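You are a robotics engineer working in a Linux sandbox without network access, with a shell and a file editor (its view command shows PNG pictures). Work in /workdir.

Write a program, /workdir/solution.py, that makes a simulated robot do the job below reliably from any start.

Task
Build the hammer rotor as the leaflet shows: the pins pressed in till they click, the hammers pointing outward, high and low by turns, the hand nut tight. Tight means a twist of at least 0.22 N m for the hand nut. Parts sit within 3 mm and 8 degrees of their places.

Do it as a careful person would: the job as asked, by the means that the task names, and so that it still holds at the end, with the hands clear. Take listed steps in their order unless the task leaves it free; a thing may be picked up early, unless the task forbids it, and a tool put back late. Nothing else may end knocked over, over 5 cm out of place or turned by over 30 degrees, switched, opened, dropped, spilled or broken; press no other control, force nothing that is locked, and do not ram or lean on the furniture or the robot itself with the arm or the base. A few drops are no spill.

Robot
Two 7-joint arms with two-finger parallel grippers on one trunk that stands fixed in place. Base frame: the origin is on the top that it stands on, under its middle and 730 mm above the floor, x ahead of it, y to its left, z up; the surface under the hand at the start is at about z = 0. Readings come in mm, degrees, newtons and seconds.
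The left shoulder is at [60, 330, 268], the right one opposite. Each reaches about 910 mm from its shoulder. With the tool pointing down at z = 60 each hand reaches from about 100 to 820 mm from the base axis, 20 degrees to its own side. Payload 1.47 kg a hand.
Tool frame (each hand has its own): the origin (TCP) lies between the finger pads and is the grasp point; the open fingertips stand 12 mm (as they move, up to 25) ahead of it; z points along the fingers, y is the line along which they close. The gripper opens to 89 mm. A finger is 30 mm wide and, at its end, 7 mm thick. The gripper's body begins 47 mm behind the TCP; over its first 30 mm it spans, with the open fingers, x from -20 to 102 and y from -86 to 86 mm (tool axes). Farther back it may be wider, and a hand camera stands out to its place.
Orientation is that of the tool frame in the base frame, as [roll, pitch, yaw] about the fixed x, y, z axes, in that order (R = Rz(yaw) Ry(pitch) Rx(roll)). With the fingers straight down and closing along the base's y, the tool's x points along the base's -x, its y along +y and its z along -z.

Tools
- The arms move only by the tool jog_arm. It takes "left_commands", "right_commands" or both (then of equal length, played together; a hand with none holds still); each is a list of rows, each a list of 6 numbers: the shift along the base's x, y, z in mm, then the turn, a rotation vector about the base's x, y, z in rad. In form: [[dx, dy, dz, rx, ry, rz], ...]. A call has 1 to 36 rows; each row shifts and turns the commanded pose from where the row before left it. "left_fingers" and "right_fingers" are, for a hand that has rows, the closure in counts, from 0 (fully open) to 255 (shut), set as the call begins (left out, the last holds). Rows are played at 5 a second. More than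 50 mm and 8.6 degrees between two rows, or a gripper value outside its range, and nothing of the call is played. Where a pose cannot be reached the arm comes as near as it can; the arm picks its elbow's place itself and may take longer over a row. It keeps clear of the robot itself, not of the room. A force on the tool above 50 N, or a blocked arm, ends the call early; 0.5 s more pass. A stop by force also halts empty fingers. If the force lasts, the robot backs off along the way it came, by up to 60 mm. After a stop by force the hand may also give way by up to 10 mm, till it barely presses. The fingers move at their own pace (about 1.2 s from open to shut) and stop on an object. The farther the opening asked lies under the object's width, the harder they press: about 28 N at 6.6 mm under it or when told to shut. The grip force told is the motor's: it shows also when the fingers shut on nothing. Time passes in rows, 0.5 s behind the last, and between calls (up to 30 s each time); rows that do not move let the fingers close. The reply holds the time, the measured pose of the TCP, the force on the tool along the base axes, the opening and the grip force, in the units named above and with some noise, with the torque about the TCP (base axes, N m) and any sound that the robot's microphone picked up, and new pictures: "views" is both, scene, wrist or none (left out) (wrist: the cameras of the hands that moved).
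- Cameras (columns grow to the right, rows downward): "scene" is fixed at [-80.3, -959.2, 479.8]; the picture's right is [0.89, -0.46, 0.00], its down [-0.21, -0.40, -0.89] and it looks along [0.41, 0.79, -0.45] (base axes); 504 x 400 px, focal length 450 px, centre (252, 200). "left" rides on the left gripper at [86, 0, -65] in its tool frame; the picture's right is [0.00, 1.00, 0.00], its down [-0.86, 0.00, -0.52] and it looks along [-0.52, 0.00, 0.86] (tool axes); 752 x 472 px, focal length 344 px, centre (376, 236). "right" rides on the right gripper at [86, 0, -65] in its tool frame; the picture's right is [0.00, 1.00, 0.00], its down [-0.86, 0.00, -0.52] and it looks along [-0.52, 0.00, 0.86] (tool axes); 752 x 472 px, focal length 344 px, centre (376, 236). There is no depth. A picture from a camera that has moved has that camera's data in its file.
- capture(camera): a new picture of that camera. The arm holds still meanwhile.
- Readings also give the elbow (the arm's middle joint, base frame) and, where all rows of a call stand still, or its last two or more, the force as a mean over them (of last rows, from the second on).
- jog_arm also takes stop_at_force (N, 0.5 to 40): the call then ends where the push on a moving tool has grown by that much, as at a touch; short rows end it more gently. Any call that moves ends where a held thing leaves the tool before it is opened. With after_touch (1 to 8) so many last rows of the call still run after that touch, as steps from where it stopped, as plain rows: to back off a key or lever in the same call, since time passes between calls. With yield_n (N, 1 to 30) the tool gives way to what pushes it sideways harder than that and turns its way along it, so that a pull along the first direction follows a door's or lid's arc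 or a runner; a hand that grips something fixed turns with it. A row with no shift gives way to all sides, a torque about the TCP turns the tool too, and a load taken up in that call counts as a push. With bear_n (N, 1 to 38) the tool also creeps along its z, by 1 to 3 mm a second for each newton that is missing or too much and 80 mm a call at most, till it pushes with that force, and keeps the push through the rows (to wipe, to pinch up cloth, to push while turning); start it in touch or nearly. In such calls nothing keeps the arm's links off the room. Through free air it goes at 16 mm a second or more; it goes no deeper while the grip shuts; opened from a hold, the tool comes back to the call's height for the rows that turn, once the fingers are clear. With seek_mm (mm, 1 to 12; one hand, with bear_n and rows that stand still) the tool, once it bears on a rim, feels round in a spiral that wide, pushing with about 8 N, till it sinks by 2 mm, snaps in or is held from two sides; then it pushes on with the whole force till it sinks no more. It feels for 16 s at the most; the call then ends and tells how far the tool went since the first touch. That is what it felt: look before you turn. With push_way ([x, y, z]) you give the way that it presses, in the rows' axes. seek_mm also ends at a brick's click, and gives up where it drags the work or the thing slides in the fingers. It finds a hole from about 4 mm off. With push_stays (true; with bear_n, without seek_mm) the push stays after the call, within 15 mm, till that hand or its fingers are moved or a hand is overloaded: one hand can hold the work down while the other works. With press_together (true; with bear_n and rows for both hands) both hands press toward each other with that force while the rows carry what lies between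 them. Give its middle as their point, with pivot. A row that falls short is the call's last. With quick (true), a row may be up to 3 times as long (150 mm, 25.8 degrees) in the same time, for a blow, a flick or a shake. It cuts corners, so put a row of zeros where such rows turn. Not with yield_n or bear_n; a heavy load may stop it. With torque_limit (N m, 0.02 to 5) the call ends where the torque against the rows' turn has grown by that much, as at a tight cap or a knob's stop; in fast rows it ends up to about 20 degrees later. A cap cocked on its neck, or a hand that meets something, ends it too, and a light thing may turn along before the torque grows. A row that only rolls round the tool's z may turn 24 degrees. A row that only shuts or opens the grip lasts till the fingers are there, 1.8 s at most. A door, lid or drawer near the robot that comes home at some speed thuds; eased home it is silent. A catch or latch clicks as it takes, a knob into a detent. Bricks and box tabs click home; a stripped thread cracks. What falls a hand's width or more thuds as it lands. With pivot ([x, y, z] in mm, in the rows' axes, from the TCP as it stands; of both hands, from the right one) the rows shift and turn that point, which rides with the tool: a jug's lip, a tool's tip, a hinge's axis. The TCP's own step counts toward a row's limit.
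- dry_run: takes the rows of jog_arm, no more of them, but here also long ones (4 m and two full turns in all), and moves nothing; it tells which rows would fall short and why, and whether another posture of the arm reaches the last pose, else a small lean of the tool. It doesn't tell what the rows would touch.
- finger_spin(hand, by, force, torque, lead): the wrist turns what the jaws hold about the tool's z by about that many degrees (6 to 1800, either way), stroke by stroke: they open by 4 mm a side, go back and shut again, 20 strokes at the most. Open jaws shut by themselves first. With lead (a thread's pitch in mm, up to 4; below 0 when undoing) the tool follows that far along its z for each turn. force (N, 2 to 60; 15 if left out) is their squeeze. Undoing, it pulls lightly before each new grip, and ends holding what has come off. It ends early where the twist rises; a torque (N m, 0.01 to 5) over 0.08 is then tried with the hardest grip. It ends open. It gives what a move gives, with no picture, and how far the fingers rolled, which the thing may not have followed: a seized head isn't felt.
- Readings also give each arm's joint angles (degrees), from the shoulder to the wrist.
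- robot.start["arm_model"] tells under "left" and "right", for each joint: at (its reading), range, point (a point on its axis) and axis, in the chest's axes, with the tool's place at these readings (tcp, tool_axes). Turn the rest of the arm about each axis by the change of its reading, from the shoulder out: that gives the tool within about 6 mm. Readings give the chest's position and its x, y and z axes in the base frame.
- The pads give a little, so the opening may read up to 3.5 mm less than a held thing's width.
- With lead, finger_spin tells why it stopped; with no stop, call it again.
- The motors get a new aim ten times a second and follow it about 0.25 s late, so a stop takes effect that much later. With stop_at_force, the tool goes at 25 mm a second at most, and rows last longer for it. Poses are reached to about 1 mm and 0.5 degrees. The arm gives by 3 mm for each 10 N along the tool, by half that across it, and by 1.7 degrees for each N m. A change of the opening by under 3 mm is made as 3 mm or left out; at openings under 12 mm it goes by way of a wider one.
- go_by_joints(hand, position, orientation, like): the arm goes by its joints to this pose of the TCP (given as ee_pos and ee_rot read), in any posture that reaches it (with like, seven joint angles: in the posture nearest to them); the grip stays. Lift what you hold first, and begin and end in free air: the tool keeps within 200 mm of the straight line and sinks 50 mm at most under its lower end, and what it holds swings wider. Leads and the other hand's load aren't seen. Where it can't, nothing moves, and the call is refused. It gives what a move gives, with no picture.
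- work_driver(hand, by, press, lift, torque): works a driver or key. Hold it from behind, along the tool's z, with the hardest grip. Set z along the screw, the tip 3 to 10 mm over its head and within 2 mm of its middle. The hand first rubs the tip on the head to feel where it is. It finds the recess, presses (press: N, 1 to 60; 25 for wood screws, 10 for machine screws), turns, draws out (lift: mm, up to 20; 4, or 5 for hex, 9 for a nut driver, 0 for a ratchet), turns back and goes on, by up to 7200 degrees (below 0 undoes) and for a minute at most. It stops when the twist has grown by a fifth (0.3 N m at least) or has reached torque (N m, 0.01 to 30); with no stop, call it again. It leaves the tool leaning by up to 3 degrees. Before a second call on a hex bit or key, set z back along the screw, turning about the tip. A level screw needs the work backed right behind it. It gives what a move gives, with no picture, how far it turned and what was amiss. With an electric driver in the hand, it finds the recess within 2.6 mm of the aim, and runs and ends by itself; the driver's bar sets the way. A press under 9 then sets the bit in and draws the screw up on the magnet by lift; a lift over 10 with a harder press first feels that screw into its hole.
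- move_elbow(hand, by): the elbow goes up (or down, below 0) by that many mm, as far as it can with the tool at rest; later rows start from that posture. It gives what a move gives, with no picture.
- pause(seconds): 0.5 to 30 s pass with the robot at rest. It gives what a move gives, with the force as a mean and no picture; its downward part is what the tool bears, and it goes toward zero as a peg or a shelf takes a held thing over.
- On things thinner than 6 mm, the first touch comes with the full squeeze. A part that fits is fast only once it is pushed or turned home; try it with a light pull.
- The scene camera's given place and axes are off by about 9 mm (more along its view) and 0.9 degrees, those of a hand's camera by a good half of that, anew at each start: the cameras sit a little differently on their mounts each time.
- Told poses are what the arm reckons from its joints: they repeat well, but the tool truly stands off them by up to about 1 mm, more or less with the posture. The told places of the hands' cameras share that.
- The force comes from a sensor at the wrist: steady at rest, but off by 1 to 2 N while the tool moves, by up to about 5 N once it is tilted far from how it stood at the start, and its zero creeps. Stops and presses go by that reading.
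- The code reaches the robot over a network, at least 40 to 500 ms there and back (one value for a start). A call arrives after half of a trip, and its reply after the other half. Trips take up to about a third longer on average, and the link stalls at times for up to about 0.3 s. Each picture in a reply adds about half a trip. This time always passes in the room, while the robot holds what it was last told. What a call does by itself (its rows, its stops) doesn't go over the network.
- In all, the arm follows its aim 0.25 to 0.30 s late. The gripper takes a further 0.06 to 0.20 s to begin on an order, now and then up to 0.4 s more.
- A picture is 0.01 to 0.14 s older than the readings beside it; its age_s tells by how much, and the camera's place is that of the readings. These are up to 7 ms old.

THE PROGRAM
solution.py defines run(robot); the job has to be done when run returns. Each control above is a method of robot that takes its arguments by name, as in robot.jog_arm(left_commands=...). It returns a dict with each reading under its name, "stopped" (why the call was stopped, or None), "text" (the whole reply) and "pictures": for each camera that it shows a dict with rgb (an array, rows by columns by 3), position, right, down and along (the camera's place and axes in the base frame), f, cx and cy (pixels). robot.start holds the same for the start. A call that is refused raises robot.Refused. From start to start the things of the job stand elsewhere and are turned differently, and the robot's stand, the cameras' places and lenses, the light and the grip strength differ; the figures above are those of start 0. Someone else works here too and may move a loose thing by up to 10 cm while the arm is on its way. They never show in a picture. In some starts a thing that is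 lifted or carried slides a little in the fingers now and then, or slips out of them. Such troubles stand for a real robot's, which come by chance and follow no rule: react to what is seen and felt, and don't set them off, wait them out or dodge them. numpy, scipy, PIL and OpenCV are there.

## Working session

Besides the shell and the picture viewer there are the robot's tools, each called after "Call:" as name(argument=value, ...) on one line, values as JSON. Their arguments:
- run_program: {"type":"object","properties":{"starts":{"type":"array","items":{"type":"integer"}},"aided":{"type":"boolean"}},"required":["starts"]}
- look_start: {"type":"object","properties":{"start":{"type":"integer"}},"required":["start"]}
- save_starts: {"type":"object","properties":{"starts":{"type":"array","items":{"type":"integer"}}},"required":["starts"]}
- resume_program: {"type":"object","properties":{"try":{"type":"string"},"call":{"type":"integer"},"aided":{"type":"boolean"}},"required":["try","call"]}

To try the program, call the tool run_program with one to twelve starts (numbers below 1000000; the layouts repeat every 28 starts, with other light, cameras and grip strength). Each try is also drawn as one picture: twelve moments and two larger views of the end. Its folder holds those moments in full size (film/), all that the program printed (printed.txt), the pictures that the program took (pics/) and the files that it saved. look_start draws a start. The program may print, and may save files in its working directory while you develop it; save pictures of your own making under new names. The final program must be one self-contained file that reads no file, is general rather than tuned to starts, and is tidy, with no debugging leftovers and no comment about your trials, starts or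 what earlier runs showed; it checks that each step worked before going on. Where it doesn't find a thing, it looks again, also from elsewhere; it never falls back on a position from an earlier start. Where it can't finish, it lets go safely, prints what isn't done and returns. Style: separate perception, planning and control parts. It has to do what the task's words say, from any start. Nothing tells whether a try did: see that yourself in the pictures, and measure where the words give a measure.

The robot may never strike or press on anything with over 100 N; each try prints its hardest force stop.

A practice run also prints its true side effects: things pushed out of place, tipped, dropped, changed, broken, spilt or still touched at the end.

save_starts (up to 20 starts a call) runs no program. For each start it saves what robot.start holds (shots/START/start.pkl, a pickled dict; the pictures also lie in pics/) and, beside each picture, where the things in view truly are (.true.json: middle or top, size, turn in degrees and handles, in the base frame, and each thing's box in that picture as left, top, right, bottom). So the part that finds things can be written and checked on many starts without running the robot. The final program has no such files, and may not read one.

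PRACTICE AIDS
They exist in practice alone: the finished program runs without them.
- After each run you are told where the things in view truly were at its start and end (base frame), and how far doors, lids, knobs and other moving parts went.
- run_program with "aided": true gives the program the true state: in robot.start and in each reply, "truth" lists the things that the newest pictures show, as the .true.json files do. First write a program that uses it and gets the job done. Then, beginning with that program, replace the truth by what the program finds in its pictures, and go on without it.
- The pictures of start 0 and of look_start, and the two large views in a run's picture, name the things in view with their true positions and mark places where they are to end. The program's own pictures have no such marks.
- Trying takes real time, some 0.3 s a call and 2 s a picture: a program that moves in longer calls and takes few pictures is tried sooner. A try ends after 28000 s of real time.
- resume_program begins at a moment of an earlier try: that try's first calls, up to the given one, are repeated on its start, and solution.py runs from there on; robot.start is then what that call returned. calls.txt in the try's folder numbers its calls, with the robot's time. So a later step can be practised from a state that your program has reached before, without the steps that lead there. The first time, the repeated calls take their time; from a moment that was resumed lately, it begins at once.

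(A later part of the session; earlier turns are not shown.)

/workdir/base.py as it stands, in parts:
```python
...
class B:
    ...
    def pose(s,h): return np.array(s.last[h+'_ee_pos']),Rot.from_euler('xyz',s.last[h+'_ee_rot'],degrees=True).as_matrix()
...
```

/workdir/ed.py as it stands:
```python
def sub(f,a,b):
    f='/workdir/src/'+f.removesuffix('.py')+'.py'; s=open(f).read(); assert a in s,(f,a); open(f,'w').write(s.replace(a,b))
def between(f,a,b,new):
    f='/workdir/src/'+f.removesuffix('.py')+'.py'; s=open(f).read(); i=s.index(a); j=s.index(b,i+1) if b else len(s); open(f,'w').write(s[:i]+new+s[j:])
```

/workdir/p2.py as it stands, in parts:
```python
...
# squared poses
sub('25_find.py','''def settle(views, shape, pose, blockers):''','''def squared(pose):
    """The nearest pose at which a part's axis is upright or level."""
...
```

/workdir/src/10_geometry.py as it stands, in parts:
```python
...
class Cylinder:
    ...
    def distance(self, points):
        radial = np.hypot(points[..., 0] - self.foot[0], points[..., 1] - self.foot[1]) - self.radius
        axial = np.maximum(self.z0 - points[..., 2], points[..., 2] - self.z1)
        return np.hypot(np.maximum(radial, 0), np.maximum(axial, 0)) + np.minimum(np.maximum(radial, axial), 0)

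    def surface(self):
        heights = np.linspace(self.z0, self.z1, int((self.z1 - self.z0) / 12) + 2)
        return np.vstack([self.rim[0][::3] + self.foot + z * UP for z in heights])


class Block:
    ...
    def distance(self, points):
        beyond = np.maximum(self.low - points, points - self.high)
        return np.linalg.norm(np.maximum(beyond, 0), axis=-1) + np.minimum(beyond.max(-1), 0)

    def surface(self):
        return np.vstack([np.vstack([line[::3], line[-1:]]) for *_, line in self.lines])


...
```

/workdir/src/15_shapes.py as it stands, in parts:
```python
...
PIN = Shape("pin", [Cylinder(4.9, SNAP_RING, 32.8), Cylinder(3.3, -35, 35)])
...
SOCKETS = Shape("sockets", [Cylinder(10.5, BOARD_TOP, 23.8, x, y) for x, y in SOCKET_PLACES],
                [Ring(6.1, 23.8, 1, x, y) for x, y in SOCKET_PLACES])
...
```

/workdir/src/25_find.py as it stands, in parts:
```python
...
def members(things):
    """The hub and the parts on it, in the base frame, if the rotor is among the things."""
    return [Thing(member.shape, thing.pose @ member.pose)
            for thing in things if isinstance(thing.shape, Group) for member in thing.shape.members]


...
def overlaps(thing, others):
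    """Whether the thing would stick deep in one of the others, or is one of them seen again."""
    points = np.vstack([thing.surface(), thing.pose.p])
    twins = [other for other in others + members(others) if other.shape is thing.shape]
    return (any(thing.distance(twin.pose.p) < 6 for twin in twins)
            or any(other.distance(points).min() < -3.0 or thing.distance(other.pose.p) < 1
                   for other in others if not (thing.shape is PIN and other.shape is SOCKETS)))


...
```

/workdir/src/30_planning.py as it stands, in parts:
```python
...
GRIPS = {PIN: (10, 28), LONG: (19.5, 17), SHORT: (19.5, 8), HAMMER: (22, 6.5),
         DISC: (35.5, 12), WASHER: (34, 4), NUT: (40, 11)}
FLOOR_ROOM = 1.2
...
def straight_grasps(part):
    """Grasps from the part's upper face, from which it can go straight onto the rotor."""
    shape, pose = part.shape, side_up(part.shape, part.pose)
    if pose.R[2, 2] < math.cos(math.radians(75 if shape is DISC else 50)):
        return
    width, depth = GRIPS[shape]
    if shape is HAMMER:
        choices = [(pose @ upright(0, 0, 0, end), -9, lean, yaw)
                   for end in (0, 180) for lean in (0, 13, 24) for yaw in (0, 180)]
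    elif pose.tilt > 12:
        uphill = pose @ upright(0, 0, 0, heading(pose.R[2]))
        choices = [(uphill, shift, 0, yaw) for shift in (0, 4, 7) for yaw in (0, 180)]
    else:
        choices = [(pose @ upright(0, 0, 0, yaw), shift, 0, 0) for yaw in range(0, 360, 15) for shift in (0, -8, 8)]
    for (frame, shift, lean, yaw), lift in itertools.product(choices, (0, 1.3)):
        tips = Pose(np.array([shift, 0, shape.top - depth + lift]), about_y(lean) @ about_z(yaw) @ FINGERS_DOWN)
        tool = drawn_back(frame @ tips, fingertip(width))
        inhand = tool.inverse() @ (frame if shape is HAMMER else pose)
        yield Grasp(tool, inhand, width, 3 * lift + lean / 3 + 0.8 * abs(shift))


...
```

```bash
cd /workdir; sed -n 400,641p src/30_planning.py; cat src/40_control.py
```

```text
    if part.shape is PIN and part.pose.tilt > 45:
        grasps = [grasp for grasp in leaning_grasps(world, part)
                  if grasp.inhand.R[2, 2] < -0.6 and grasp.inhand.into([0, 0, fingertip(grasp.width)])[2] > -15]
    for hand, grasp in itertools.product(hands, grasps):
        if (angles := hand.kinematics.posture(grasp.tool, world.fixtures)) is not None:
            reach = max(hand.kinematics.radius(thing.pose.p) for thing in (part, world.rotor))
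            strain = abs(angles[6]) / 90 + max(abs(angles[6]) - 110, 0) / 5 + max(reach - 500, 0) / 15 + 3 * hand.parked
            options.append((grasp.cost + strain, hand, grasp, angles[6]))
    refused = dict.fromkeys(hands, 0)
    for hand, grasp, wrist in with_room(world, part, options):
        if (refused[hand] < 6 and not world.has_failed(hand, grasp.tool)
                and reachable(world, hand.kinematics, grasp.tool)):
            if choose_spin(world, hand.kinematics, seat, grasp.inhand, wrist) is not None:
                yield hand, grasp
            else:
                refused[hand] += 1


# How far from upright a part may be let go and still come to rest on its face.
TIPPING = {SHORT: 40, HAMMER: 25, WASHER: 40, NUT: 30, DISC: 5, LONG: 0, PIN: 0}


class Release(NamedTuple):
    """A way to set a held part down: the tool's lean, the part's height, and whether it ends upright."""
    cost: float
    lean: float
    height: float
    stands: bool


def releases(shape, inhand, width, leeway=0.0):
    """The best release that leaves a held part upright, and the best that does not; with leeway it may topple."""
    fingers, options = finger_shape(width).surface, {True: [], False: []}
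    exact = math.degrees(math.atan2(inhand.R[0, 2], -inhand.R[2, 2]))
    for lean in (*range(-55, 56, 5), wrap(exact, 180)):
        R = FINGERS_DOWN @ about_y(lean)
        pose = side_up(shape, Pose(np.zeros(3), R @ inhand.R))
        stands = pose.R[2, 2] > 0 and pose.tilt < TIPPING[shape] + 1.5
        if abs(lean) <= 56 and (stands or pose.tilt > 86 or leeway):
            foot = -pose.out(shape.surface)[:, 2].min()
            fall = max(0.0, 0.8 - ((fingers - inhand.p) @ R[2]).min() - foot)
            if fall < leeway + (3.0 if TIPPING[shape] or not stands else 0.8):
                cost = 2 * fall + (lean / 25) ** 2 + (pose.tilt / 10 if stands else 109 - pose.tilt / 10)
                options[stands].append(Release(cost, lean, foot + fall, stands))
    return [min(ways) for ways in options.values() if ways]


def free_spots(world, kinematics, shape, near, but=()):
    """Places with room to set a part down and to take it up again, the handiest first."""
    if shape is PIN:
        for rack in (thing for thing in world.fixtures if thing.shape is SOCKETS):
            for point in rack.pose.out([(x, y, BOARD_TOP) for x, y in SOCKET_PLACES]):
                if all(part.distance(point + 20 * UP) > 8 for part in world.parts if part not in but):
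                    yield point
        return
    points = np.append(kinematics.shoulder[:2], 0) + grid(560, 20)
    points = points[(points[:, 0] > 190) & (np.linalg.norm(points[:, :2] - kinematics.shoulder[:2], axis=1) > 270)]
    room = np.full(len(points), 90.0)
    for thing in world.things(but):
        if thing.shape is BOARD:
            beyond = (np.abs(thing.pose.into(points)[:, :2]) - BOARD.solids[0].high[:2]).max(1)
            points[beyond < 0, 2] = BOARD_TOP
            room = np.minimum(room, np.abs(beyond) + 15)
        else:
            room = np.minimum(room, thing.distance(points * [1, 1, 0] + 14 * UP) - 40 * (thing is world.rotor))
    cost = np.linalg.norm(points - near, axis=1) + 0.5 * np.linalg.norm(points - world.rotor.pose.p, axis=1) - 6 * room
    taken = []
    for k in np.argsort(cost):
        point = points[k]
        if (room[k] > shape.extent + 28 and all(length(point - other) > 45 for other in taken)
                and (point[2] > 0 or world.table.is_bare(point, shape.extent + 15))):
            taken.append(point)
            yield point


def resting_places(world, kinematics, load, width, start, release, room=6, but=()):
    """Yields tool poses at which a held part rests on a free spot, with so much room round the hand."""
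    hand, wrist = hand_shape(width + 16), kinematics.solve(start)[0][6]
    like = HAMMER if load.shape is PIN and not release.stands else load.shape
    for spot in itertools.islice(free_spots(world, kinematics, like, start.p, but), 8):
        options = []
        for yaw in range(0, 360, 15):
            R = about_z(yaw) @ FINGERS_DOWN @ about_y(release.lean)
            tool = Pose(spot + release.height * UP - R @ load.pose.p, R)
            if (angles := kinematics.posture(tool, world.fixtures)) is not None:
                options.append((abs(angles[4]) / 20 + abs(angles[5] - 80) / 25 + abs(angles[6] - wrist) / 90
                                + max(abs(angles[6]) - 120, 0) / 10, tool))
        for _, tool in sorted(options, key=lambda option: option[0]):
            ways = (tool, tool.raised(40), drawn_back(tool, 40))
            if (all(gap(Thing(hand, pose), world.obstacles(but), 10) > room for pose in ways)
                    and world.floor_gap(Thing(hand, tool)) > 0 and reachable(world, kinematics, tool)):
                yield tool


def plan_set_down(world, kinematics, load, width, start):
    """Yields tool poses at which to let go of a held part; the later ones make do with little room or a small fall."""
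    for leeway in (0, 12):
        for release, room in itertools.product(releases(load.shape, load.pose, width, leeway), (6, 3)):
            yield from itertools.islice(resting_places(world, kinematics, load, width, start, release, room), 10)


def plan_restage(world, hands, part):
    """Yields (hand, grasp), best first, with which the part can be set down better than it lies."""
    options = []
    for grasp in leaning_grasps(world, part):
        for release, hand in itertools.product(releases(part.shape, grasp.inhand, grasp.width)[:1], hands):
            outward = level(hand.kinematics.bearing(part.pose.p))
            wrist = hand.kinematics.radius(grasp.tool.out([0, 0, -247]))
            strain = 6 * abs(np.cross(outward, grasp.tool.R[:, 2])[2]) + ((wrist - 450) / 150) ** 2
            if 170 < wrist < 725:
                options.append((grasp.cost + release.cost + strain, hand, grasp, release))
    for _, hand, grasp, release in sorted(options, key=lambda option: option[0]):
        if (not world.has_failed(hand, grasp.tool) and reachable(world, hand.kinematics, grasp.tool)
                and (grasp := fit_fingers(world, part, grasp))):
            load = Thing(part.shape, grasp.inhand)
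            places = resting_places(world, hand.kinematics, load, grasp.width, grasp.tool, release, but=[part])
            lifted, shape = grasp.tool.raised(LIFT), hand_shape(grasp.width, load)
            if any(any(routes(world, hand.kinematics, lifted, tool.raised(LIFT), shape))
                   for tool in itertools.islice(places, 3)):
                yield hand, grasp


def ways_out(world, part):
    """Yields (room won, heading) for the level directions in which a part can slide into the open."""
    obstacles = world.obstacles([part])
    before = gap(part, obstacles, 40)
    for bearing in range(0, 360, 15):
        poses = [part.pose.shifted(share * PUSH * level(bearing)) for share in (0.2, 0.4, 0.7, 1)]
        rooms = [gap(Thing(part.shape, pose), obstacles, 40) for pose in poses]
        if (min(rooms) > min(before, 2) - 1.5 and rooms[-1] > min(before + 5, 35)
                and all(gap(Thing(part.shape, pose.raised(4)), world.floors()) > -2.5 for pose in poses)
                and (support_heights(poses[-1].p, world.fixtures) > 0 or world.table.bears(poses[-1].p))):
            yield rooms[-1] - before, bearing


def plan_push(world, hands, part):
    """Yields (hand, start, end), best first: tool poses between which the shut fingertips push a part free."""
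    def is_free(tool, backs=(0,), others=None):
        fists = (Thing(fist, drawn_back(tool, back)) for back in backs)
        return all(gap(thing, others or obstacles, 4) > 2.5 and world.floor_gap(thing) > FLOOR_ROOM for thing in fists)

    fist, obstacles, options = hand_shape(0), world.obstacles([part]), []
    leans = [about_x(angle) for angle in (0, 25, -25, 45, -45)] + [about_y(angle) for angle in (-25, -45, 25)]
    foot, top = part.surface()[:, 2].min(), part.surface()[:, 2].max()
    for (room, bearing), lean, yaw in itertools.product(ways_out(world, part), leans, (0, 90, 180, 270)):
        R = about_z(bearing) @ lean @ about_z(yaw) @ FINGERS_DOWN
        tool = Pose(part.pose.p - fingertip(0) * R[:, 2], R)
        for z in {foot + 2, max(foot + 2, top - 10)}:
            cost = tool.tilt / 3 + 4 * (yaw % 180 == 0) + (z - foot) / 4 - room
            options.append((cost, level(bearing), tool.raised(z - lowest(fist, tool))))
    for _, way, tool in sorted(options, key=lambda option: option[0]):
        behind = (tool.shifted(-back * way) for back in range(12, 150, 3))
        start = next((pose for pose in behind if gap(Thing(fist, pose), [part], 4) > 3), tool)
        if is_free(start, (0, 20, 45, HOVER), obstacles + [part]):
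            ends = list(itertools.takewhile(is_free, (start.shifted(step * way) for step in range(10, PUSH + 6, 5))))
            for hand in hands if len(ends) > 3 and is_free(ends[-1], (20, 45, HOVER)) else ():
                if all(reachable(world, hand.kinematics, pose) for pose in (start, ends[-1])):
                    yield hand, start, ends[-1]


def plan_swing(world, kinematics, seat, goal):
    """Tool poses that take a hammer by its outer end and swing it to that angle off outward; or None."""
    error, width = wrap(world.mounted[seat].yaw - seat.pose.yaw), GRIPS[HAMMER][0]
    others = world.things([world.rotor]) + [world.rotor_without(seat)]
    for place, lean, yaw in itertools.product((22, 34), (0, 15, -15, 28, -28), (180, 0)):
        hold = drawn_back(Pose(np.array([place, 0, -7]), about_y(lean) @ about_z(yaw) @ FINGERS_DOWN), fingertip(width))
        arc = [world.rotor.pose @ swung(seat.pose, angle) @ hold
               for angle in np.linspace(error, goal, int(abs(error - goal) / 3) + 2)]
        way = arc + [tool.raised(rise) for tool in (arc[0], arc[-1]) for rise in (20, 40, 60)]
        if all(kinematics.posture(tool, world.fixtures) is not None
               and gap(Thing(hand_shape(width + 14), tool), others, 4) > 2 for tool in way):
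            return arc
    return None


def turned(tool, centre, angle):
    """The tool pose after a turn about the upright through centre."""
    return upright(*centre, angle) @ tool.shifted(-centre)


def free_turn(world, kinematics, tool, opening, centre, most):
    """How far, up to most, the tool can turn about the upright through centre."""
    def is_free(angle):
        hand = Thing(hand_shape(opening + 10), turned(tool, centre, angle))
        return (kinematics.posture(hand.pose, world.fixtures) is not None
                and gap(hand, world.things([world.rotor])) > 12 and gap(hand, [world.rotor]) > 1.5)

    return max(itertools.takewhile(is_free, np.linspace(0, most, abs(most) // 5 + 1)), key=abs, default=0.0)


def plan_stroke(world, kinematics, nut):
    """The tool pose on the nut at which the longest free clockwise stroke begins, and that stroke's angle."""
    width, depth = GRIPS[NUT]
    place, middle = nut.p + (NUT.top - depth + fingertip(width)) * UP, kinematics.bearing(nut.p) + 180
    tools = [Pose(place, about_z(middle - angle) @ FINGERS_DOWN) for angle in range(-160, 161, 10)]

    def is_free(tool):
        return (kinematics.posture(tool, world.fixtures) is not None
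                and gap(Thing(hand_shape(width + 10), tool), world.things([world.rotor])) > 15)

    run = max((list(run) for free, run in itertools.groupby(tools, is_free) if free), key=len, default=tools[:1])
    return run[0], 10 * (len(run) - 1)


def plan_views(world, kinematics, point, distance, count, slant=30, skew=0):
    """Up to count tool poses from which the hand camera sees a point, from sides as different as can be."""
    options, hand = [], hand_shape(WIDEST)
    for bearing in range(0, 360, 20):
        for extra, lean in ((0, 0), (0, 20), (15, 0), (20, -25)):
            camera = point + distance * about_z(bearing) @ about_y(slant + extra) @ UP
            R = about_z(bearing + 180 + skew) @ about_y(lean) @ FINGERS_DOWN
            tool = Pose(camera - R @ HAND_CAMERA, R)
            angles = kinematics.posture(tool, world.fixtures)
            if (angles is not None and abs(angles[6]) < 150 and gap(Thing(hand, tool), world.things(), 25) > 22
                    and not any(thing.hides([point + 10 * UP], camera)[0] for thing in world.fixtures)):
                options.append((bearing, angles[6], extra + abs(lean), tool))
                break
    chosen = []
    while options and len(chosen) < count:
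        best = max(options, key=lambda option: min([abs(wrap(option[0] - other[0])) for other in chosen] + [110])
                   - option[2] - abs(option[1]) / 10)
        chosen.append(best)
        options.remove(best)
    return [option[3] for option in sorted(chosen, key=lambda option: option[1])]


def survey_poses(kinematics, second_look):
    """Tool poses, high above everything, from which one hand sees its half of the table."""
    first = ((330, 590, 0, 22), (500, 520, 0, 22), (330, 330, 0, 22), (500, 260, 0, 22),
             (640, 190, 60, 0), (575, 135, 90, 22), (490, 60, 0, 22), (290, 90, 0, 22))
    second = ((280, 680, -20, 5), (440, 620, -40, 10), (580, 400, -70, 10), (390, 400, 0, 5),
              (430, 160, 80, 10), (540, 10, 130, 5), (330, 170, 10, 5), (270, 0, 30, 5))
    side = np.sign(kinematics.shoulder[1])
    for x, y, yaw, lean in second if second_look else first:
        R = about_z(180 + side * yaw) @ about_y(lean) @ FINGERS_DOWN
        yield Pose(np.array([x, side * y, 440.0]) - R @ HAND_CAMERA, R)


def rest_pose(kinematics):
    bearing = 55 * np.sign(kinematics.shoulder[1])
    return Pose(kinematics.shoulder + 330 * level(bearing), about_z(bearing + 180) @ FINGERS_DOWN).at_height(370)


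# ======================================================================================
# Control: moving the hands, and the skills that work by touch
# ======================================================================================

TIGHT = 0.22


class Mishap(Exception):
    """A step did not go as meant; it may be tried again."""


class Hand:
    """One arm with its gripper and camera. aim is the commanded pose, pose the measured one."""

    def __init__(self, robot, side):
        self.robot, self.side = robot, side
        chest = Pose(np.array(robot.start["chest position"]), np.array(robot.start["chest axes"]).T)
        self.kinematics = Kinematics(robot.start["arm_model"][side], chest)
        self.mount = Mount()
        self.load, self.load_width = None, 0.0
        self.parked = self.heard_click = False
        self.read(robot.start)
        self.aim = self.pose

    def read(self, reply):
        self.pose = Pose(np.array(reply[f"{self.side}_ee_pos"], float),
                         Rotation.from_euler("xyz", reply[f"{self.side}_ee_rot"], degrees=True).as_matrix())
        self.angles = np.array(reply[f"{self.side}_joint angles"])
        self.elbow = np.array(reply[f"{self.side}_elbow"])
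        self.upward_force, self.twist = reply[f"{self.side}_force"][2], reply[f"{self.side}_torque"][2]
        self.opening = reply[f"{self.side}_grip_width"]
        self.grips = self.opening > 2 and reply[f"{self.side}_finger_force"] > 5
        self.stopped = reply["stopped"]
        self.heard_click |= any(sound in reply["text"].partition("heard:")[2] for sound in ("snap", "click"))
        if self.opening < 2:
            self.load = None

    def ask(self, control, **arguments):
        try:
            return getattr(self.robot, control)(**arguments)
        except self.robot.Refused as refusal:
            raise Mishap(f"the robot refused a move: {refusal}") from refusal

    def jog(self, rows, opening=None, **options):
        if opening is not None:
            options[f"{self.side}_fingers"] = round(255 * (1 - min(max(opening / WIDEST, 0), 1)))
        reply = self.ask("jog_arm", **{f"{self.side}_commands": rows}, **options)
        self.read(reply)
        return reply

    def rows(self, poses):
        return [twist_between(a, b).tolist() for a, b in zip([self.aim] + poses, poses)]

    def play(self, poses, opening=None, strained=False, **options):
        """Moves through the poses, one a row; returns whether it got to their end without a stop.

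        A strained hand holds on to something that bends the arm, so that its reading tells nothing of its aim.
        """
        self.parked = False
        for first in range(0, len(poses), 36):
            batch = poses[first:first + 36]
            way = unit(batch[-1].p - self.aim.p)
            self.jog(self.rows(batch), opening, **options)
            self.aim = batch[-1]
            if self.stopped:
                on_line = self.aim.shifted(way * (way @ (self.pose.p - self.aim.p)))
                self.aim = self.pose if "the measured one" in self.stopped else on_line
            if "bear_n" in options:
                self.aim = self.pose if self.stopped else self.aim.at_height(self.pose.p[2])
            elif not strained and abs(self.upward_force) < 8:
                self.follow_reading(0.0 if self.stopped else 0.4)
            if self.stopped:
                return False
        return True

    def follow_reading(self, trust):
        """Draws the reckoned aim toward the measured pose, wholly where the arm fell short of it."""
        miss = twist_between(self.aim, self.pose)
        short = length(miss[:3]) > 3 or length(miss[3:]) > 0.03
        self.aim = self.aim.twisted(miss * (1.0 if short else trust))

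    def can_play(self, poses, onward=()):
        """Asks the robot whether the arm can follow the poses, and go on to the onward ones."""
        sparse = poses[::-(len(poses) // (35 - len(onward)) + 1)][::-1] + list(onward)
        return "fall short" not in self.ask("dry_run", **{f"{self.side}_commands": self.rows(sparse)})["text"]

    def move(self, goal, step=25.0, **options):
        return self.play(line(self.aim, goal, step), **options)

    def feel_to(self, goal, force, speed=20.0):
        """Moves until the push has grown by that force; returns whether it touched something."""
        return not self.move(goal, max(speed / 5, length(goal.p - self.aim.p) / 35), stop_at_force=force)

    def above(self, tool):
        return self.pose.p[2] - tool.p[2]

    def set_opening(self, opening):
        self.jog([[0.0] * 6], opening)

    def look(self):
        reply = self.jog([[0.0] * 6], views="wrist")
        return View(reply["pictures"][self.side], self.mount, self.pose, self.opening)

    def held(self):
        """The load in the base frame, as a list of one thing or none."""
        return [Thing(self.load.shape, self.pose @ self.load.pose)] if self.load else []

    def elbow_drift(self):
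        """How far the elbow has drifted to a side and so lies lower than the plans assume."""
        return self.kinematics.elbow(self.pose)[2] - self.elbow[2]

    def raise_elbow(self):
        if (drift := self.elbow_drift()) > 70:
            with suppress(Mishap):
                self.read(self.ask("move_elbow", hand=self.side, by=float(drift - 10)))

    def go_by_joints(self, goal):
        """Goes to a pose in free air, and into the posture that the plans assume."""
        self.read(self.ask("go_by_joints", hand=self.side, position=goal.p.tolist(),
                           orientation=Rotation.from_matrix(goal.R).as_euler("xyz", degrees=True).tolist(),
                           like=self.kinematics.solve(goal)[0].tolist()))
        self.aim = goal
        self.follow_reading(0.3)


class Crew:
    """Both hands. One works at a time, on planned routes, while the other rests out of its way."""

    def __init__(self, robot):
        self.hands = [Hand(robot, side) for side in ("right", "left")]
        self.world = World([hand.kinematics.shoulder for hand in self.hands])

    def nearest_first(self, point):
        return sorted(self.hands, key=lambda hand: hand.kinematics.radius(point) + 80 * hand.parked)

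    def unwind(self, hand):
        """Lifts the hand over everything and brings its arm into the resting posture."""
        rest = rest_pose(hand.kinematics)
        hand.move(hand.aim.at_height(rest.p[2]))
        with suppress(Mishap):
            hand.go_by_joints(rest)
            hand.parked = True

    def playable_route(self, hand, goal, opening, onward):
        shape = hand_shape(hand.opening if opening is None else opening, hand.load)
        ways = routes(self.world, hand.kinematics, hand.aim, goal, shape)
        return next((poses for poses in ways if hand.can_play(poses, onward)), None)

    def travel(self, hand, goal, opening=None, onward=()):
        """Takes the hand to the goal; False if there is no way there, or on to the onward poses."""
        hand.raise_elbow()
        if hand.elbow_drift() > 130 and not hand.load:
            self.unwind(hand)
        poses = self.playable_route(hand, goal, opening, onward)
        if poses is None and not hand.parked and not hand.load:
            self.unwind(hand)
            poses = self.playable_route(hand, goal, opening, onward)
        if poses and (not hand.play(poses, opening) or length(hand.pose.p - goal.p) > 5):
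            raise Mishap(f"the {hand.side} arm did not arrive: {hand.stopped or 'it fell short'}")
        return bool(poses)

    def park(self, hand):
        if not hand.parked and not self.travel(hand, rest_pose(hand.kinematics)):
            raise Mishap(f"the {hand.side} arm has no way to its resting place")
        hand.parked = True

    def go(self, hand, goal, opening=None, onward=()):
        """Like travel, once the other arm is out of the way."""
        for other in self.hands:
            if other is not hand:
                self.park(other)
        return self.travel(hand, goal, opening, onward)

    def look_from(self, hand, poses):
        """A view from each of the poses that the arm can get to."""
        return [hand.look() for pose in poses if self.go(hand, pose, None if hand.load else 0)]


def reach_in(hand, tool):
    """Feels its way to a tool pose with the fingers open."""
    if hand.feel_to(tool, 6):
        if length(hand.pose.p - tool.p) > 2.5:
            raise Mishap("the fingers met something on their way in")
        hand.move(hand.aim.raised(FLOOR_ROOM))


def close_on(hand, width):
    """Closes the fingers on a thing of that width."""
    opening = hand.opening
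    hand.set_opening(0)
    if not width - 3.5 < (found := hand.opening) < width + 2:
        hand.set_opening(opening)
        raise Mishap(f"the fingers closed to {found:.0f} mm instead of {width:.0f} mm")


def release(hand, back):
    """Opens the fingers a little and draws them back along the tool by so far."""
    hand.load = None
    hand.set_opening(max(hand.opening, hand.load_width) + 10)
    hand.move(drawn_back(hand.aim, back), 15)


def back_off(hand):
    """Lets go of anything but a load, and lifts the hand clear of the work."""
    if hand.grips and not hand.load:
        hand.set_opening(hand.opening + 10)
    if hand.pose.p[2] < (height := overhead(hand_shape(hand.opening, hand.load), hand.pose)):
        hand.feel_to(hand.aim.at_height(height), 15, 25)


def touch_down(hand, tool, force):
    """Lowers the load to a tool pose, or a little beyond, until it touches; the last bit gently."""
    if hand.above(tool) < 4 or not hand.feel_to(tool.raised(3), force, 12):
        hand.feel_to(tool.raised(-6), force, 6)


def peck(hand, tool, entry):
    """Tries the places round a tool pose, one by one, until the load passes the entry so far above it."""
    for shift in circle(2.5, 6)[0]:
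        hand.move(hand.aim.at_height(tool.p[2] + entry + 4))
        hand.move(tool.shifted(shift).raised(entry + 4))
        touch_down(hand, tool.shifted(shift), 5)
        if not hand.load or hand.heard_click or hand.above(tool) < entry - 3:
            return


def lower_onto(hand, tool, entry, enough, aside=0.0):
    """Lowers the load past an entry so far above, and aside of, the tool pose.

    Returns whether it has clicked or rests near enough to that pose.
    """
    def sticks_above(height):
        return hand.load and not hand.heard_click and hand.above(tool) > height

    hand.heard_click = False
    may_pivot = tool.tilt > 30 or any(load.shape in (SHORT, LONG) for load in hand.held())
    if hand.feel_to(tool.shifted(aside).raised(entry + 5), 6, 25) and sticks_above(entry + 8):
        return False
    if sticks_above(0):
        touch_down(hand, tool, 5 if may_pivot else 7)
    if may_pivot and sticks_above(max(enough, entry - 4)):
        peck(hand, tool, entry)
    elif sticks_above(min(enough, 2.5)):
        touch_down(hand, tool, 10)
        if sticks_above(max(enough, entry - 4)):
            hand.play([hand.aim] * 2, bear_n=8, seek_mm=4, push_way=[0, 0, -1])
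    if sticks_above(enough) and hand.above(tool) < entry - 3:
        touch_down(hand, hand.aim.at_height(tool.p[2]), 9)
    return hand.heard_click or (hand.above(tool) < enough and bool(hand.stopped or hand.above(tool) > -4.5))


def twist_in(hand, centre, ends, forces):
    """Bears on a pin with each force until it clicks; turning it to and fro keeps it from jamming."""
    turns = [0, 0, *ends, 0]
    angles = [0, 0] + [angle for a, b in zip(turns, turns[1:])
                       for angle in np.linspace(a, b, int(abs(b - a) / 5) + 2)[1:]]
    for force in forces:
        if not hand.heard_click:
            hand.play([turned(hand.aim, centre, angle) for angle in angles], bear_n=force, push_way=[0, 0, -1])


def screwed(tool, angle):
    """The tool pose after a clockwise turn that follows the nut's thread."""
    return tool @ upright(0, 0, NUT_PITCH * angle / 360, angle)


def turn_tight(hand, tool, idle_force, idle_twist):
    """Turns a nut that resists in small steps, bearing on it to keep the hub still; returns the twist withstood."""
    twists, withstood, depth = [], 0.0, 0.0
    for angle in range(3, 49, 3):
        missing = 3 + angle / 8 - (hand.upward_force - idle_force)
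        depth = min(depth + np.clip(missing / 4, -0.5, 1.0), 5.0)
        poses = [tool @ upright(0, 0, depth, step) for step in (angle - 1.5, angle, angle, angle)]
        if not hand.play(poses, strained=True):
            break
        twists.append(hand.twist - idle_twist)
        if len(twists) >= 3:
            withstood = max(withstood, np.median(twists[-3:]))
            if withstood > 1.4 * TIGHT or (len(twists) > 4 and withstood < 0.35 * TIGHT):
                break
    return withstood


def screw_down(hand, stroke, travel):
    """Runs the nut between the open fingers down by up to so far, stroke by stroke; returns the twist withstood."""
    def rolls(tool, first, last):
        return [screwed(tool, angle) for angle in np.linspace(first, last, math.ceil(abs(last - first) / 22) + 1)]

    tool = hand.aim
    end, resists, twists = tool.p[2] - travel, False, [0.0]
    while True:
        idle = hand.upward_force, hand.twist
        close_on(hand, GRIPS[NUT][0])
        if resists:
            twist = turn_tight(hand, tool, *idle)
            angle, resists = wrap(tool.yaw - hand.aim.yaw), twist > 0.5 * TIGHT
            twists += [twist] * int(resists)
        else:
            angle, wrist = stroke, hand.angles[6]
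            if not hand.play(rolls(tool, 0, stroke), strained=True, torque_limit=0.5 * TIGHT):
                rolled = abs(hand.angles[6] - wrist)
                angle = rolled + wrap(tool.yaw - hand.pose.yaw - rolled)
            resists = bool(hand.stopped) or hand.twist - idle[1] > 0.5 * TIGHT
        hand.set_opening(GRIPS[NUT][0] + 10)
        tool = tool.raised(-NUT_PITCH * max(angle, 20) / 360)
        if max(twists) > 1.3 * TIGHT or len(twists) > 3 or tool.p[2] < end:
            return max(twists)
        if not hand.play([pose.at_height(tool.p[2]) for pose in rolls(tool, angle, 0)], strained=True):
            raise Mishap(f"the hand was stopped at the nut: {hand.stopped}")
```

```bash
cd /workdir; PYTHONPATH=. python3 - <<'E'
from ed import *
sub('25_find.py','''    points = np.vstack([thing.surface(), thing.pose.p])
    twins = [other for other in others + members(others) if other.shape is thing.shape]
    return (any(thing.distance(twin.pose.p) < 6 for twin in twins)
            or any(other.distance(points).min() < -3.0 or thing.distance(other.pose.p) < 1
                   for other in others if not (thing.shape is PIN and other.shape is SOCKETS)))
''','''    def sticks_in(other):
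        return (other.distance(thing.surface()).min() < -3.0 or thing.distance(other.pose.p) < 1
                or other.distance(thing.pose.p) < -0.5 * thing.distance(thing.pose.p))

    twins = [other for other in others + members(others) if other.shape is thing.shape]
    return (any(thing.distance(twin.pose.p) < 6 for twin in twins)
            or any(sticks_in(other) for other in others if not (thing.shape is PIN and other.shape is SOCKETS)))
''')
sub('30_planning.py',"WASHER: (34, 4)","WASHER: (34, 6)")
sub('30_planning.py',"itertools.product(choices, (0, 1.3)):","itertools.product(choices, (0, 1.3 + max(depth - 2 * shape.top, 0))):")
E
./lg 032_start303 | grep -n -E "^(##|==)|50 N|force on" | cut -c1-250 | head -100
```

```text
69:== mark 89 done first look wall215
77:== mark 95 holding pin 1 wall244
79:## pin 1: the right arm did not arrive: stopped in row 5 (right hand): the held thing left the tool; the commanded pose is now the measured one
80:== mark 97 recover wall247
141:== mark 173 holding pin 1 wall375
156:== mark 183 done pin 1 wall400
164:== mark 189 holding pin 2 wall410
178:== mark 198 done pin 2 wall431
186:== mark 204 holding pin 3 wall443
202:== mark 215 done pin 3 wall468
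210:== mark 221 holding pin 4 wall480
224:== mark 230 done pin 4 wall499
232:== mark 236 holding lower spacer 2 wall509
239:242 t473 {left 8 stop_at_force: 5} [361.3 -60.1 47.1] [-179.9 -0.4 -55.9] F [-0.7 0.9 3.8] T [0.01 0.04 0.02] w 18.9 28.3 ez524 STOP | stops so far: 1 the hardest at 50 N stopped in row 6 (left hand): the force on the tool passed its limit at 50 
240:243 t475 {left 9 stop_at_force: 10} [359.9 -59.1 43.8] [-179.9 -0.2 -55.8] F [0.4 0.1 0.5] T [-0.03 0.06 0.01] w 18.9 27.6 ez523 STOP | stops so far: 2 the hardest at 50 N stopped in row 2 (left hand): the force on the tool passed its limit at 50
242:244 t476 {left 1 f170} [359.8 -58.9 43.3] [-179.9 -0.2 -55.8] F [0.4 0.1 0.2] T [-0.01 0.05 0.01] w 29.1 0.0 ez522  | stops so far: 2 the hardest at 50 N
243:245 t478 {left 7} [359.6 -59.2 139.6] [-179.9 -0.2 -55.8] F [0.3 0.0 0.5] T [-0.01 0.04 0.01] w 29.1 0.0 ez547  | stops so far: 2 the hardest at 50 N
244:246 t479 {left 1 views: wrist} [359.7 -59.4 139.3] [-179.9 -0.2 -55.8] F [0.4 0.2 0.5] T [-0.03 0.06 0.01] w 29.1 0.1 ez547  | stops so far: 2 the hardest at 50 N
247:== mark 246 done lower spacer 2 wall534
248:248 t483 {left 10 f153} [253.1 208.7 104.7] [179.9 0.0 -35.6] F [0.3 0.1 0.5] T [-0.02 0.04 0.01] w 35.2 0.0 ez521  | stops so far: 2 the hardest at 50 N
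250:249 t484 {left 1 views: wrist} [253.2 208.5 105.0] [180.0 -0.1 -35.6] F [0.2 0.3 0.5] T [-0.03 0.02 0.01] w 35.2 0.0 ez521  | stops so far: 2 the hardest at 50 N
252:250 t489 {left 18 stop_at_force: 6} [253.5 208.3 34.9] [180.0 0.0 -35.6] F [0.2 0.4 0.4] T [-0.06 0.03 0.02] w 35.2 0.1 ez558  | stops so far: 2 the hardest at 50 N
253:251 t490 {left 1 f255} [253.5 208.3 35.0] [180.0 0.0 -35.6] F [0.4 0.3 0.6] T [-0.04 0.02 0.01] w 19.5 28.3 ez558  | stops so far: 2 the hardest at 50 N
254:252 t492 {left 4} [253.3 208.2 64.4] [180.0 -0.1 -35.7] F [0.4 0.2 0.0] T [-0.03 0.05 0.02] w 19.5 28.3 ez545  | stops so far: 2 the hardest at 50 N
255:== mark 252 holding lower spacer 4 wall544
256:254 t496 {left 13} [424.5 -114.3 149.2] [-179.9 0.0 -50.6] F [0.0 0.6 0.5] T [-0.1 -0.01 0.02] w 19.5 27.6 ez513  | stops so far: 2 the hardest at 50 N
257:255 t497 {left 1 views: wrist} [424.1 -113.8 149.2] [-179.9 0.0 -50.6] F [0.3 0.1 0.2] T [-0.02 0.03 0.02] w 19.5 28.0 ez513  | stops so far: 2 the hardest at 50 N
260:256 t500 {left 9 stop_at_force: 6} [424.9 -114.1 107.7] [-179.9 0.0 -50.6] F [0.6 0.0 0.4] T [0.0 0.07 0.01] w 19.5 28.2 ez504  | stops so far: 2 the hardest at 50 N
261:257 t505 {left 25 stop_at_force: 5} [424.4 -113.8 47.8] [-179.9 0.0 -51.1] F [0.4 0.1 0.4] T [-0.01 0.04 0.01] w 19.5 28.5 ez485  | stops so far: 2 the hardest at 50 N
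262:258 t508 {left 8 stop_at_force: 5} [424.7 -114.5 45.0] [-179.9 0.0 -51.1] F [0.2 0.2 0.9] T [-0.01 0.06 0.0] w 19.5 27.9 ez482 STOP | stops so far: 2 the hardest at 50 N stopped in row 7 (left hand): asked force
264:259 t509 {left 1 f170} [424.5 -113.5 44.9] [-179.9 0.0 -51.1] F [0.2 0.1 0.4] T [-0.01 0.02 0.02] w 29.4 0.0 ez484  | stops so far: 2 the hardest at 50 N
265:260 t511 {left 7} [424.3 -113.4 139.4] [-180.0 0.1 -51.1] F [0.1 0.3 0.2] T [-0.02 0.02 0.01] w 29.4 0.1 ez512  | stops so far: 2 the hardest at 50 N
266:261 t512 {left 1 views: wrist} [424.5 -113.9 139.8] [-179.9 0.0 -51.1] F [0.2 0.1 0.5] T [-0.02 0.03 0.0] w 29.4 0.1 ez512  | stops so far: 2 the hardest at 50 N
269:== mark 261 done lower spacer 4 wall565
270:263 t516 {left 9 f153} [469.0 107.1 116.6] [-179.9 -0.1 -20.0] F [0.5 -0.1 0.3] T [0.02 0.06 0.02] w 35.5 0.1 ez550  | stops so far: 2 the hardest at 50 N
272:264 t517 {left 1 views: wrist} [468.5 106.9 116.2] [-179.9 0.0 -20.0] F [0.4 0.3 0.4] T [-0.03 0.06 0.01] w 35.5 0.1 ez551  | stops so far: 2 the hardest at 50 N
274:265 t521 {left 18 stop_at_force: 6} [468.1 106.9 46.4] [-179.9 0.0 -20.0] F [0.2 0.3 0.6] T [-0.04 0.03 0.01] w 35.5 0.0 ez533  | stops so far: 2 the hardest at 50 N
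275:266 t523 {left 1 f255} [468.1 107.0 46.2] [-179.9 0.0 -20.0] F [0.3 0.0 0.4] T [0.01 0.04 0.02] w 19.5 28.0 ez533  | stops so far: 2 the hardest at 50 N
276:267 t525 {left 4} [467.9 106.8 76.3] [-179.9 0.0 -20.0] F [0.2 -0.3 0.1] T [0.06 0.04 0.01] w 19.5 27.7 ez543  | stops so far: 2 the hardest at 50 N
277:== mark 267 holding lower spacer 1 wall575
278:269 t528 {left 11} [419.6 -54.3 161.1] [180.0 0.0 29.5] F [0.3 0.2 0.3] T [-0.03 0.04 0.02] w 19.5 28.1 ez538  | stops so far: 2 the hardest at 50 N
279:270 t529 {left 1 views: wrist} [419.7 -54.0 161.2] [180.0 0.0 29.5] F [0.2 0.2 0.3] T [-0.02 0.02 0.01] w 19.5 27.0 ez538  | stops so far: 2 the hardest at 50 N
282:271 t532 {left 9 stop_at_force: 6} [420.3 -54.1 119.3] [-179.9 0.1 29.0] F [0.3 0.5 0.2] T [-0.06 0.05 0.02] w 19.5 28.0 ez529  | stops so far: 2 the hardest at 50 N
283:272 t534 {left 26 stop_at_force: 5} [420.9 -54.6 112.1] [-180.0 0.0 29.0] F [0.2 0.2 0.3] T [-0.03 0.03 0.01] w 19.5 27.6 ez528 STOP | stops so far: 2 the hardest at 50 N stopped in row 7 (left hand): asked force
284:273 t535 {left 1} [420.6 -54.1 118.5] [-180.0 0.1 29.0] F [0.3 0.3 0.4] T [-0.04 0.04 0.02] w 19.5 27.7 ez529  | stops so far: 2 the hardest at 50 N
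285:274 t536 {left 1} [422.5 -52.6 118.2] [-180.0 0.1 29.0] F [0.2 0.2 0.2] T [-0.04 0.03 0.01] w 19.5 27.9 ez529  | stops so far: 2 the hardest at 50 N
286:275 t538 {left 25 stop_at_force: 5} [422.3 -53.5 112.0] [-180.0 0.1 29.0] F [0.0 0.2 0.4] T [-0.07 0.03 0.02] w 19.2 28.3 ez527 STOP | stops so far: 2 the hardest at 50 N stopped in row 5 (left hand): asked force
287:276 t539 {left 1} [422.4 -53.0 118.5] [-180.0 0.1 29.0] F [0.6 0.3 0.2] T [-0.06 0.08 0.01] w 19.2 28.1 ez529  | stops so far: 2 the hardest at 50 N
288:277 t540 {left 1} [420.4 -51.1 118.3] [-180.0 0.0 29.0] F [0.4 0.2 0.5] T [-0.03 0.05 0.02] w 19.2 28.0 ez530  | stops so far: 2 the hardest at 50 N
289:278 t546 {left 25 stop_at_force: 5} [420.0 -52.4 59.5] [179.8 0.1 29.0] F [0.7 -2.7 1.7] T [-0.13 0.07 0.02] w 19.2 28.2 ez514  | stops so far: 2 the hardest at 50 N
290:279 t548 {left 8 stop_at_force: 5} [420.1 -52.6 56.3] [180.0 0.1 29.0] F [0.1 -1.1 0.7] T [-0.1 0.04 0.03] w 19.2 27.4 ez512 STOP | stops so far: 2 the hardest at 50 N stopped in row 6 (left hand): asked force
293:280 t549 {left 1 f170} [420.7 -51.3 56.2] [180.0 0.1 29.0] F [0.1 0.1 0.4] T [0.0 0.01 0.02] w 29.1 0.1 ez514  | stops so far: 2 the hardest at 50 N
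294:281 t551 {left 6} [420.6 -51.5 140.1] [179.9 0.1 29.0] F [0.4 0.3 0.3] T [-0.03 0.06 0.01] w 29.1 0.0 ez535  | stops so far: 2 the hardest at 50 N
295:282 t552 {left 1 views: wrist} [420.7 -51.6 140.2] [180.0 0.1 29.0] F [0.4 0.3 0.4] T [-0.04 0.05 0.02] w 29.1 0.1 ez535  | stops so far: 2 the hardest at 50 N
298:== mark 282 done lower spacer 1 wall610
299:284 t557 {left 15 f153} [320.3 177.8 116.3] [-180.0 0.1 -65.0] F [0.3 0.2 0.4] T [-0.04 0.04 0.02] w 35.2 0.0 ez558  | stops so far: 2 the hardest at 50 N
301:285 t558 {left 1 views: wrist} [320.5 177.6 116.7] [-180.0 0.0 -65.0] F [0.3 0.2 0.5] T [-0.03 0.04 0.03] w 35.2 0.1 ez558  | stops so far: 2 the hardest at 50 N
303:286 t563 {left 18 stop_at_force: 6} [320.2 177.8 46.3] [-180.0 0.0 -65.0] F [0.4 0.1 0.7] T [-0.01 0.06 0.02] w 35.2 0.1 ez565  | stops so far: 2 the hardest at 50 N
304:287 t564 {left 1 f255} [320.2 177.8 46.4] [-180.0 0.0 -65.0] F [0.3 0.2 0.7] T [-0.02 0.05 0.01] w 0.0 19.9 ez565  | stops so far: 2 the hardest at 50 N
305:288 t566 {left 1 f154} [320.2 177.8 46.4] [-180.0 0.0 -65.0] F [0.4 0.2 0.8] T [-0.02 0.04 0.02] w 34.9 0.1 ez565  | stops so far: 2 the hardest at 50 N
306:289 t568 {left 3} [320.2 177.9 116.2] [-179.9 -0.1 -65.0] F [0.4 0.1 0.4] T [-0.01 0.05 0.01] w 34.9 0.1 ez558  | stops so far: 2 the hardest at 50 N
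307:## lower spacer 3: the fingers closed to 0 mm instead of 20 mm
308:== mark 289 recover wall621
309:290 t570 {left 6 stop_at_force: 15} [320.6 176.8 144.9] [-180.0 0.0 -65.0] F [0.4 0.6 0.5] T [-0.08 0.05 0.02] w 34.9 0.1 ez553  | stops so far: 2 the hardest at 50 N
310:292 t574 {left 13 f255} [260.4 155.5 214.7] [-179.9 -0.2 -160.1] F [0.2 0.3 0.6] T [-0.04 0.01 0.01] w 0.0 22.9 ez514  | stops so far: 2 the hardest at 50 N
311:293 t574 {left 1 views: wrist} [260.5 155.5 214.6] [-179.9 -0.2 -160.0] F [0.0 0.2 0.6] T [-0.02 -0.02 0.02] w 0.0 23.0 ez516  | stops so far: 2 the hardest at 50 N
312:295 t579 {left 16 f255} [370.2 136.0 215.1] [179.9 0.1 -40.2] F [0.1 0.3 0.5] T [-0.03 0.01 0.02] w 0.0 22.5 ez562  | stops so far: 2 the hardest at 50 N
313:296 t580 {left 1 views: wrist} [370.1 136.1 215.2] [179.9 0.1 -40.3] F [0.2 0.2 0.4] T [-0.01 0.02 0.02] w 0.0 23.1 ez562  | stops so far: 2 the hardest at 50 N
314:298 t585 {left 16 f255} [331.3 241.2 214.1] [179.9 0.1 80.0] F [0.2 0.3 0.6] T [-0.05 0.03 0.02] w 0.0 22.3 ez531  | stops so far: 2 the hardest at 50 N
315:299 t586 {left 1 views: wrist} [331.4 241.1 214.2] [179.9 0.1 80.0] F [0.3 0.3 0.6] T [-0.05 0.04 0.02] w 0.0 22.8 ez531  | stops so far: 2 the hardest at 50 N
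316:301 t594 {left 33 f255} [321.3 -85.6 243.2] [180.0 0.0 -179.9] F [0.4 0.2 0.6] T [-0.02 0.04 0.02] w 0.0 23.0 ez557  | stops so far: 2 the hardest at 50 N
317:302 t595 {left 1 views: wrist} [321.4 -85.3 243.3] [180.0 0.0 -179.9] F [0.4 0.1 0.5] T [-0.01 0.06 0.02] w 0.0 22.3 ez557  | stops so far: 2 the hardest at 50 N
318:304 t599 {left 16 f255} [426.7 -145.0 243.3] [179.8 0.0 -59.9] F [0.4 0.2 0.7] T [-0.03 0.04 0.02] w 0.0 22.4 ez510  | stops so far: 2 the hardest at 50 N
319:305 t600 {left 1 views: wrist} [426.5 -145.0 243.4] [179.8 0.0 -59.9] F [0.3 0.3 0.5] T [-0.03 0.04 0.02] w 0.0 22.9 ez510  | stops so far: 2 the hardest at 50 N
320:307 t605 {left 16 f255} [426.2 -25.2 243.8] [-179.9 -0.1 60.1] F [0.4 0.1 0.5] T [-0.01 0.05 0.02] w 0.0 22.5 ez551  | stops so far: 2 the hardest at 50 N
321:308 t606 {left 1 views: wrist} [426.4 -25.3 243.7] [-179.9 -0.1 60.0] F [0.5 0.1 0.7] T [-0.01 0.06 0.02] w 0.0 22.9 ez551  | stops so far: 2 the hardest at 50 N
324:310 t612 {left 17 f255} [274.5 590.8 347.1] [-179.9 -22.1 0.2] F [0.5 0.0 0.6] T [-0.04 0.09 0.03] w 0.0 22.6 ez299  | stops so far: 2 the hardest at 50 N
325:311 t612 {left 1 views: wrist} [274.6 590.4 347.1] [-179.9 -22.0 0.2] F [0.4 -0.1 0.5] T [-0.02 0.07 0.03] w 0.0 22.3 ez298  | stops so far: 2 the hardest at 50 N
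326:312 t615 move_elbow {hand: left by: 222.99273468403192} [274.7 590.3 347.4] [-179.9 -22.0 0.1] F [0.4 0.6 0.5] T [-0.1 0.06 -0.01] w 0.0 22.3 ez519  | stops so far: 2 the hardest at 50 N
327:314 t617 {left 6 f255} [445.0 519.8 347.4] [-179.9 -22.0 0.2] F [0.3 0.2 0.6] T [-0.06 0.06 0.01] w 0.0 22.3 ez555  | stops so far: 2 the hardest at 50 N
328:315 t618 {left 1 views: wrist} [445.0 519.8 347.4] [-179.9 -22.0 0.2] F [0.2 0.3 0.7] T [-0.07 0.06 0.0] w 0.0 22.8 ez555  | stops so far: 2 the hardest at 50 N
329:317 t621 {left 8 f255} [273.9 330.9 346.6] [179.8 -22.1 0.1] F [0.3 0.0 0.7] T [-0.04 0.06 0.01] w 0.0 22.9 ez392  | stops so far: 2 the hardest at 50 N
330:318 t622 {left 1 views: wrist} [274.1 331.0 346.9] [179.8 -22.0 0.1] F [0.5 0.0 0.8] T [-0.03 0.1 0.01] w 0.0 22.8 ez394  | stops so far: 2 the hardest at 50 N
331:320 t625 {left 6 f255} [445.2 260.1 348.1] [179.8 -21.9 0.0] F [0.4 0.5 0.7] T [-0.11 0.08 -0.01] w 0.0 22.4 ez523  | stops so far: 2 the hardest at 50 N
332:321 t626 {left 1 views: wrist} [445.2 260.0 348.2] [179.8 -22.0 0.1] F [0.0 0.1 0.9] T [-0.05 0.03 0.02] w 0.0 22.9 ez523  | stops so far: 2 the hardest at 50 N
333:323 t629 {left 9 f255} [597.0 114.9 375.1] [-179.7 0.0 59.8] F [0.6 0.1 1.0] T [-0.03 0.08 0.03] w 0.0 22.9 ez497  | stops so far: 2 the hardest at 50 N
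334:324 t630 {left 1 views: wrist} [597.0 115.0 375.3] [-179.8 0.0 59.8] F [0.3 0.1 0.5] T [-0.02 0.04 0.02] w 0.0 23.0 ez497  | stops so far: 2 the hardest at 50 N
335:326 t632 {left 6 f255} [575.1 79.2 347.7] [179.7 -22.0 90.2] F [0.6 0.2 0.5] T [-0.06 0.06 0.06] w 0.0 22.9 ez468  | stops so far: 2 the hardest at 50 N
336:327 t633 {left 1 views: wrist} [575.2 79.4 348.2] [179.7 -21.9 90.1] F [0.9 0.2 0.4] T [-0.04 0.1 0.07] w 0.0 22.5 ez468  | stops so far: 2 the hardest at 50 N
337:329 t637 {left 13 f255} [434.0 60.7 348.1] [179.9 -22.2 -0.2] F [0.4 0.0 0.5] T [-0.04 0.09 0.01] w 0.0 23.1 ez549  | stops so far: 2 the hardest at 50 N
338:330 t638 {left 1 views: wrist} [434.2 60.6 348.1] [179.9 -22.2 -0.2] F [0.5 0.2 0.6] T [-0.05 0.09 0.01] w 0.0 22.5 ez548  | stops so far: 2 the hardest at 50 N
339:332 t640 {left 6 f255} [234.5 90.4 347.2] [-179.8 -21.9 0.1] F [0.6 0.1 0.6] T [-0.06 0.11 0.02] w 0.0 22.8 ez451  | stops so far: 2 the hardest at 50 N
340:333 t642 {left 1 views: wrist} [234.8 90.3 347.3] [-179.8 -21.8 0.0] F [0.5 0.1 0.8] T [-0.05 0.1 0.02] w 0.0 22.7 ez452  | stops so far: 2 the hardest at 50 N
341:335 t646 {left 14} [249.2 601.2 369.9] [-179.9 0.1 55.0] F [0.6 0.2 0.2] T [-0.01 0.07 0.01] w 0.0 22.8 ez535  | stops so far: 2 the hardest at 50 N
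342:337 t648 {right 9 f255} [274.8 -589.6 346.8] [179.8 -22.2 0.0] F [0.2 -0.2 -0.2] T [0.02 -0.02 0.03] w 0.0 22.7 ez452  | stops so far: 2 the hardest at 50 N
343:338 t650 {right 1 views: wrist} [274.7 -589.7 346.8] [179.8 -22.2 -0.1] F [0.0 -0.3 -0.2] T [0.04 -0.05 0.04] w 0.0 22.7 ez452  | stops so far: 2 the hardest at 50 N
344:339 t651 move_elbow {hand: right by: 69.36549075390042} [275.0 -589.8 347.3] [179.9 -22.1 -0.1] F [0.1 -0.3 -0.4] T [0.04 -0.04 0.04] w 0.0 22.4 ez516  | stops so far: 2 the hardest at 50 N
345:341 t654 {right 6 f255} [444.8 -519.2 347.0] [-180.0 -21.8 -0.2] F [0.2 -0.4 -0.2] T [0.05 -0.02 0.04] w 0.0 22.6 ez554  | stops so far: 2 the hardest at 50 N
346:342 t655 {right 1 views: wrist} [444.5 -519.5 347.1] [-180.0 -21.9 -0.2] F [0.0 -0.2 -0.1] T [0.02 -0.03 0.03] w 0.0 22.3 ez554  | stops so far: 2 the hardest at 50 N
347:344 t658 {right 8 f255} [274.4 -330.3 347.2] [179.8 -21.8 0.1] F [0.5 -0.4 -0.4] T [0.05 0.01 0.04] w 0.0 22.9 ez395  | stops so far: 2 the hardest at 50 N
```

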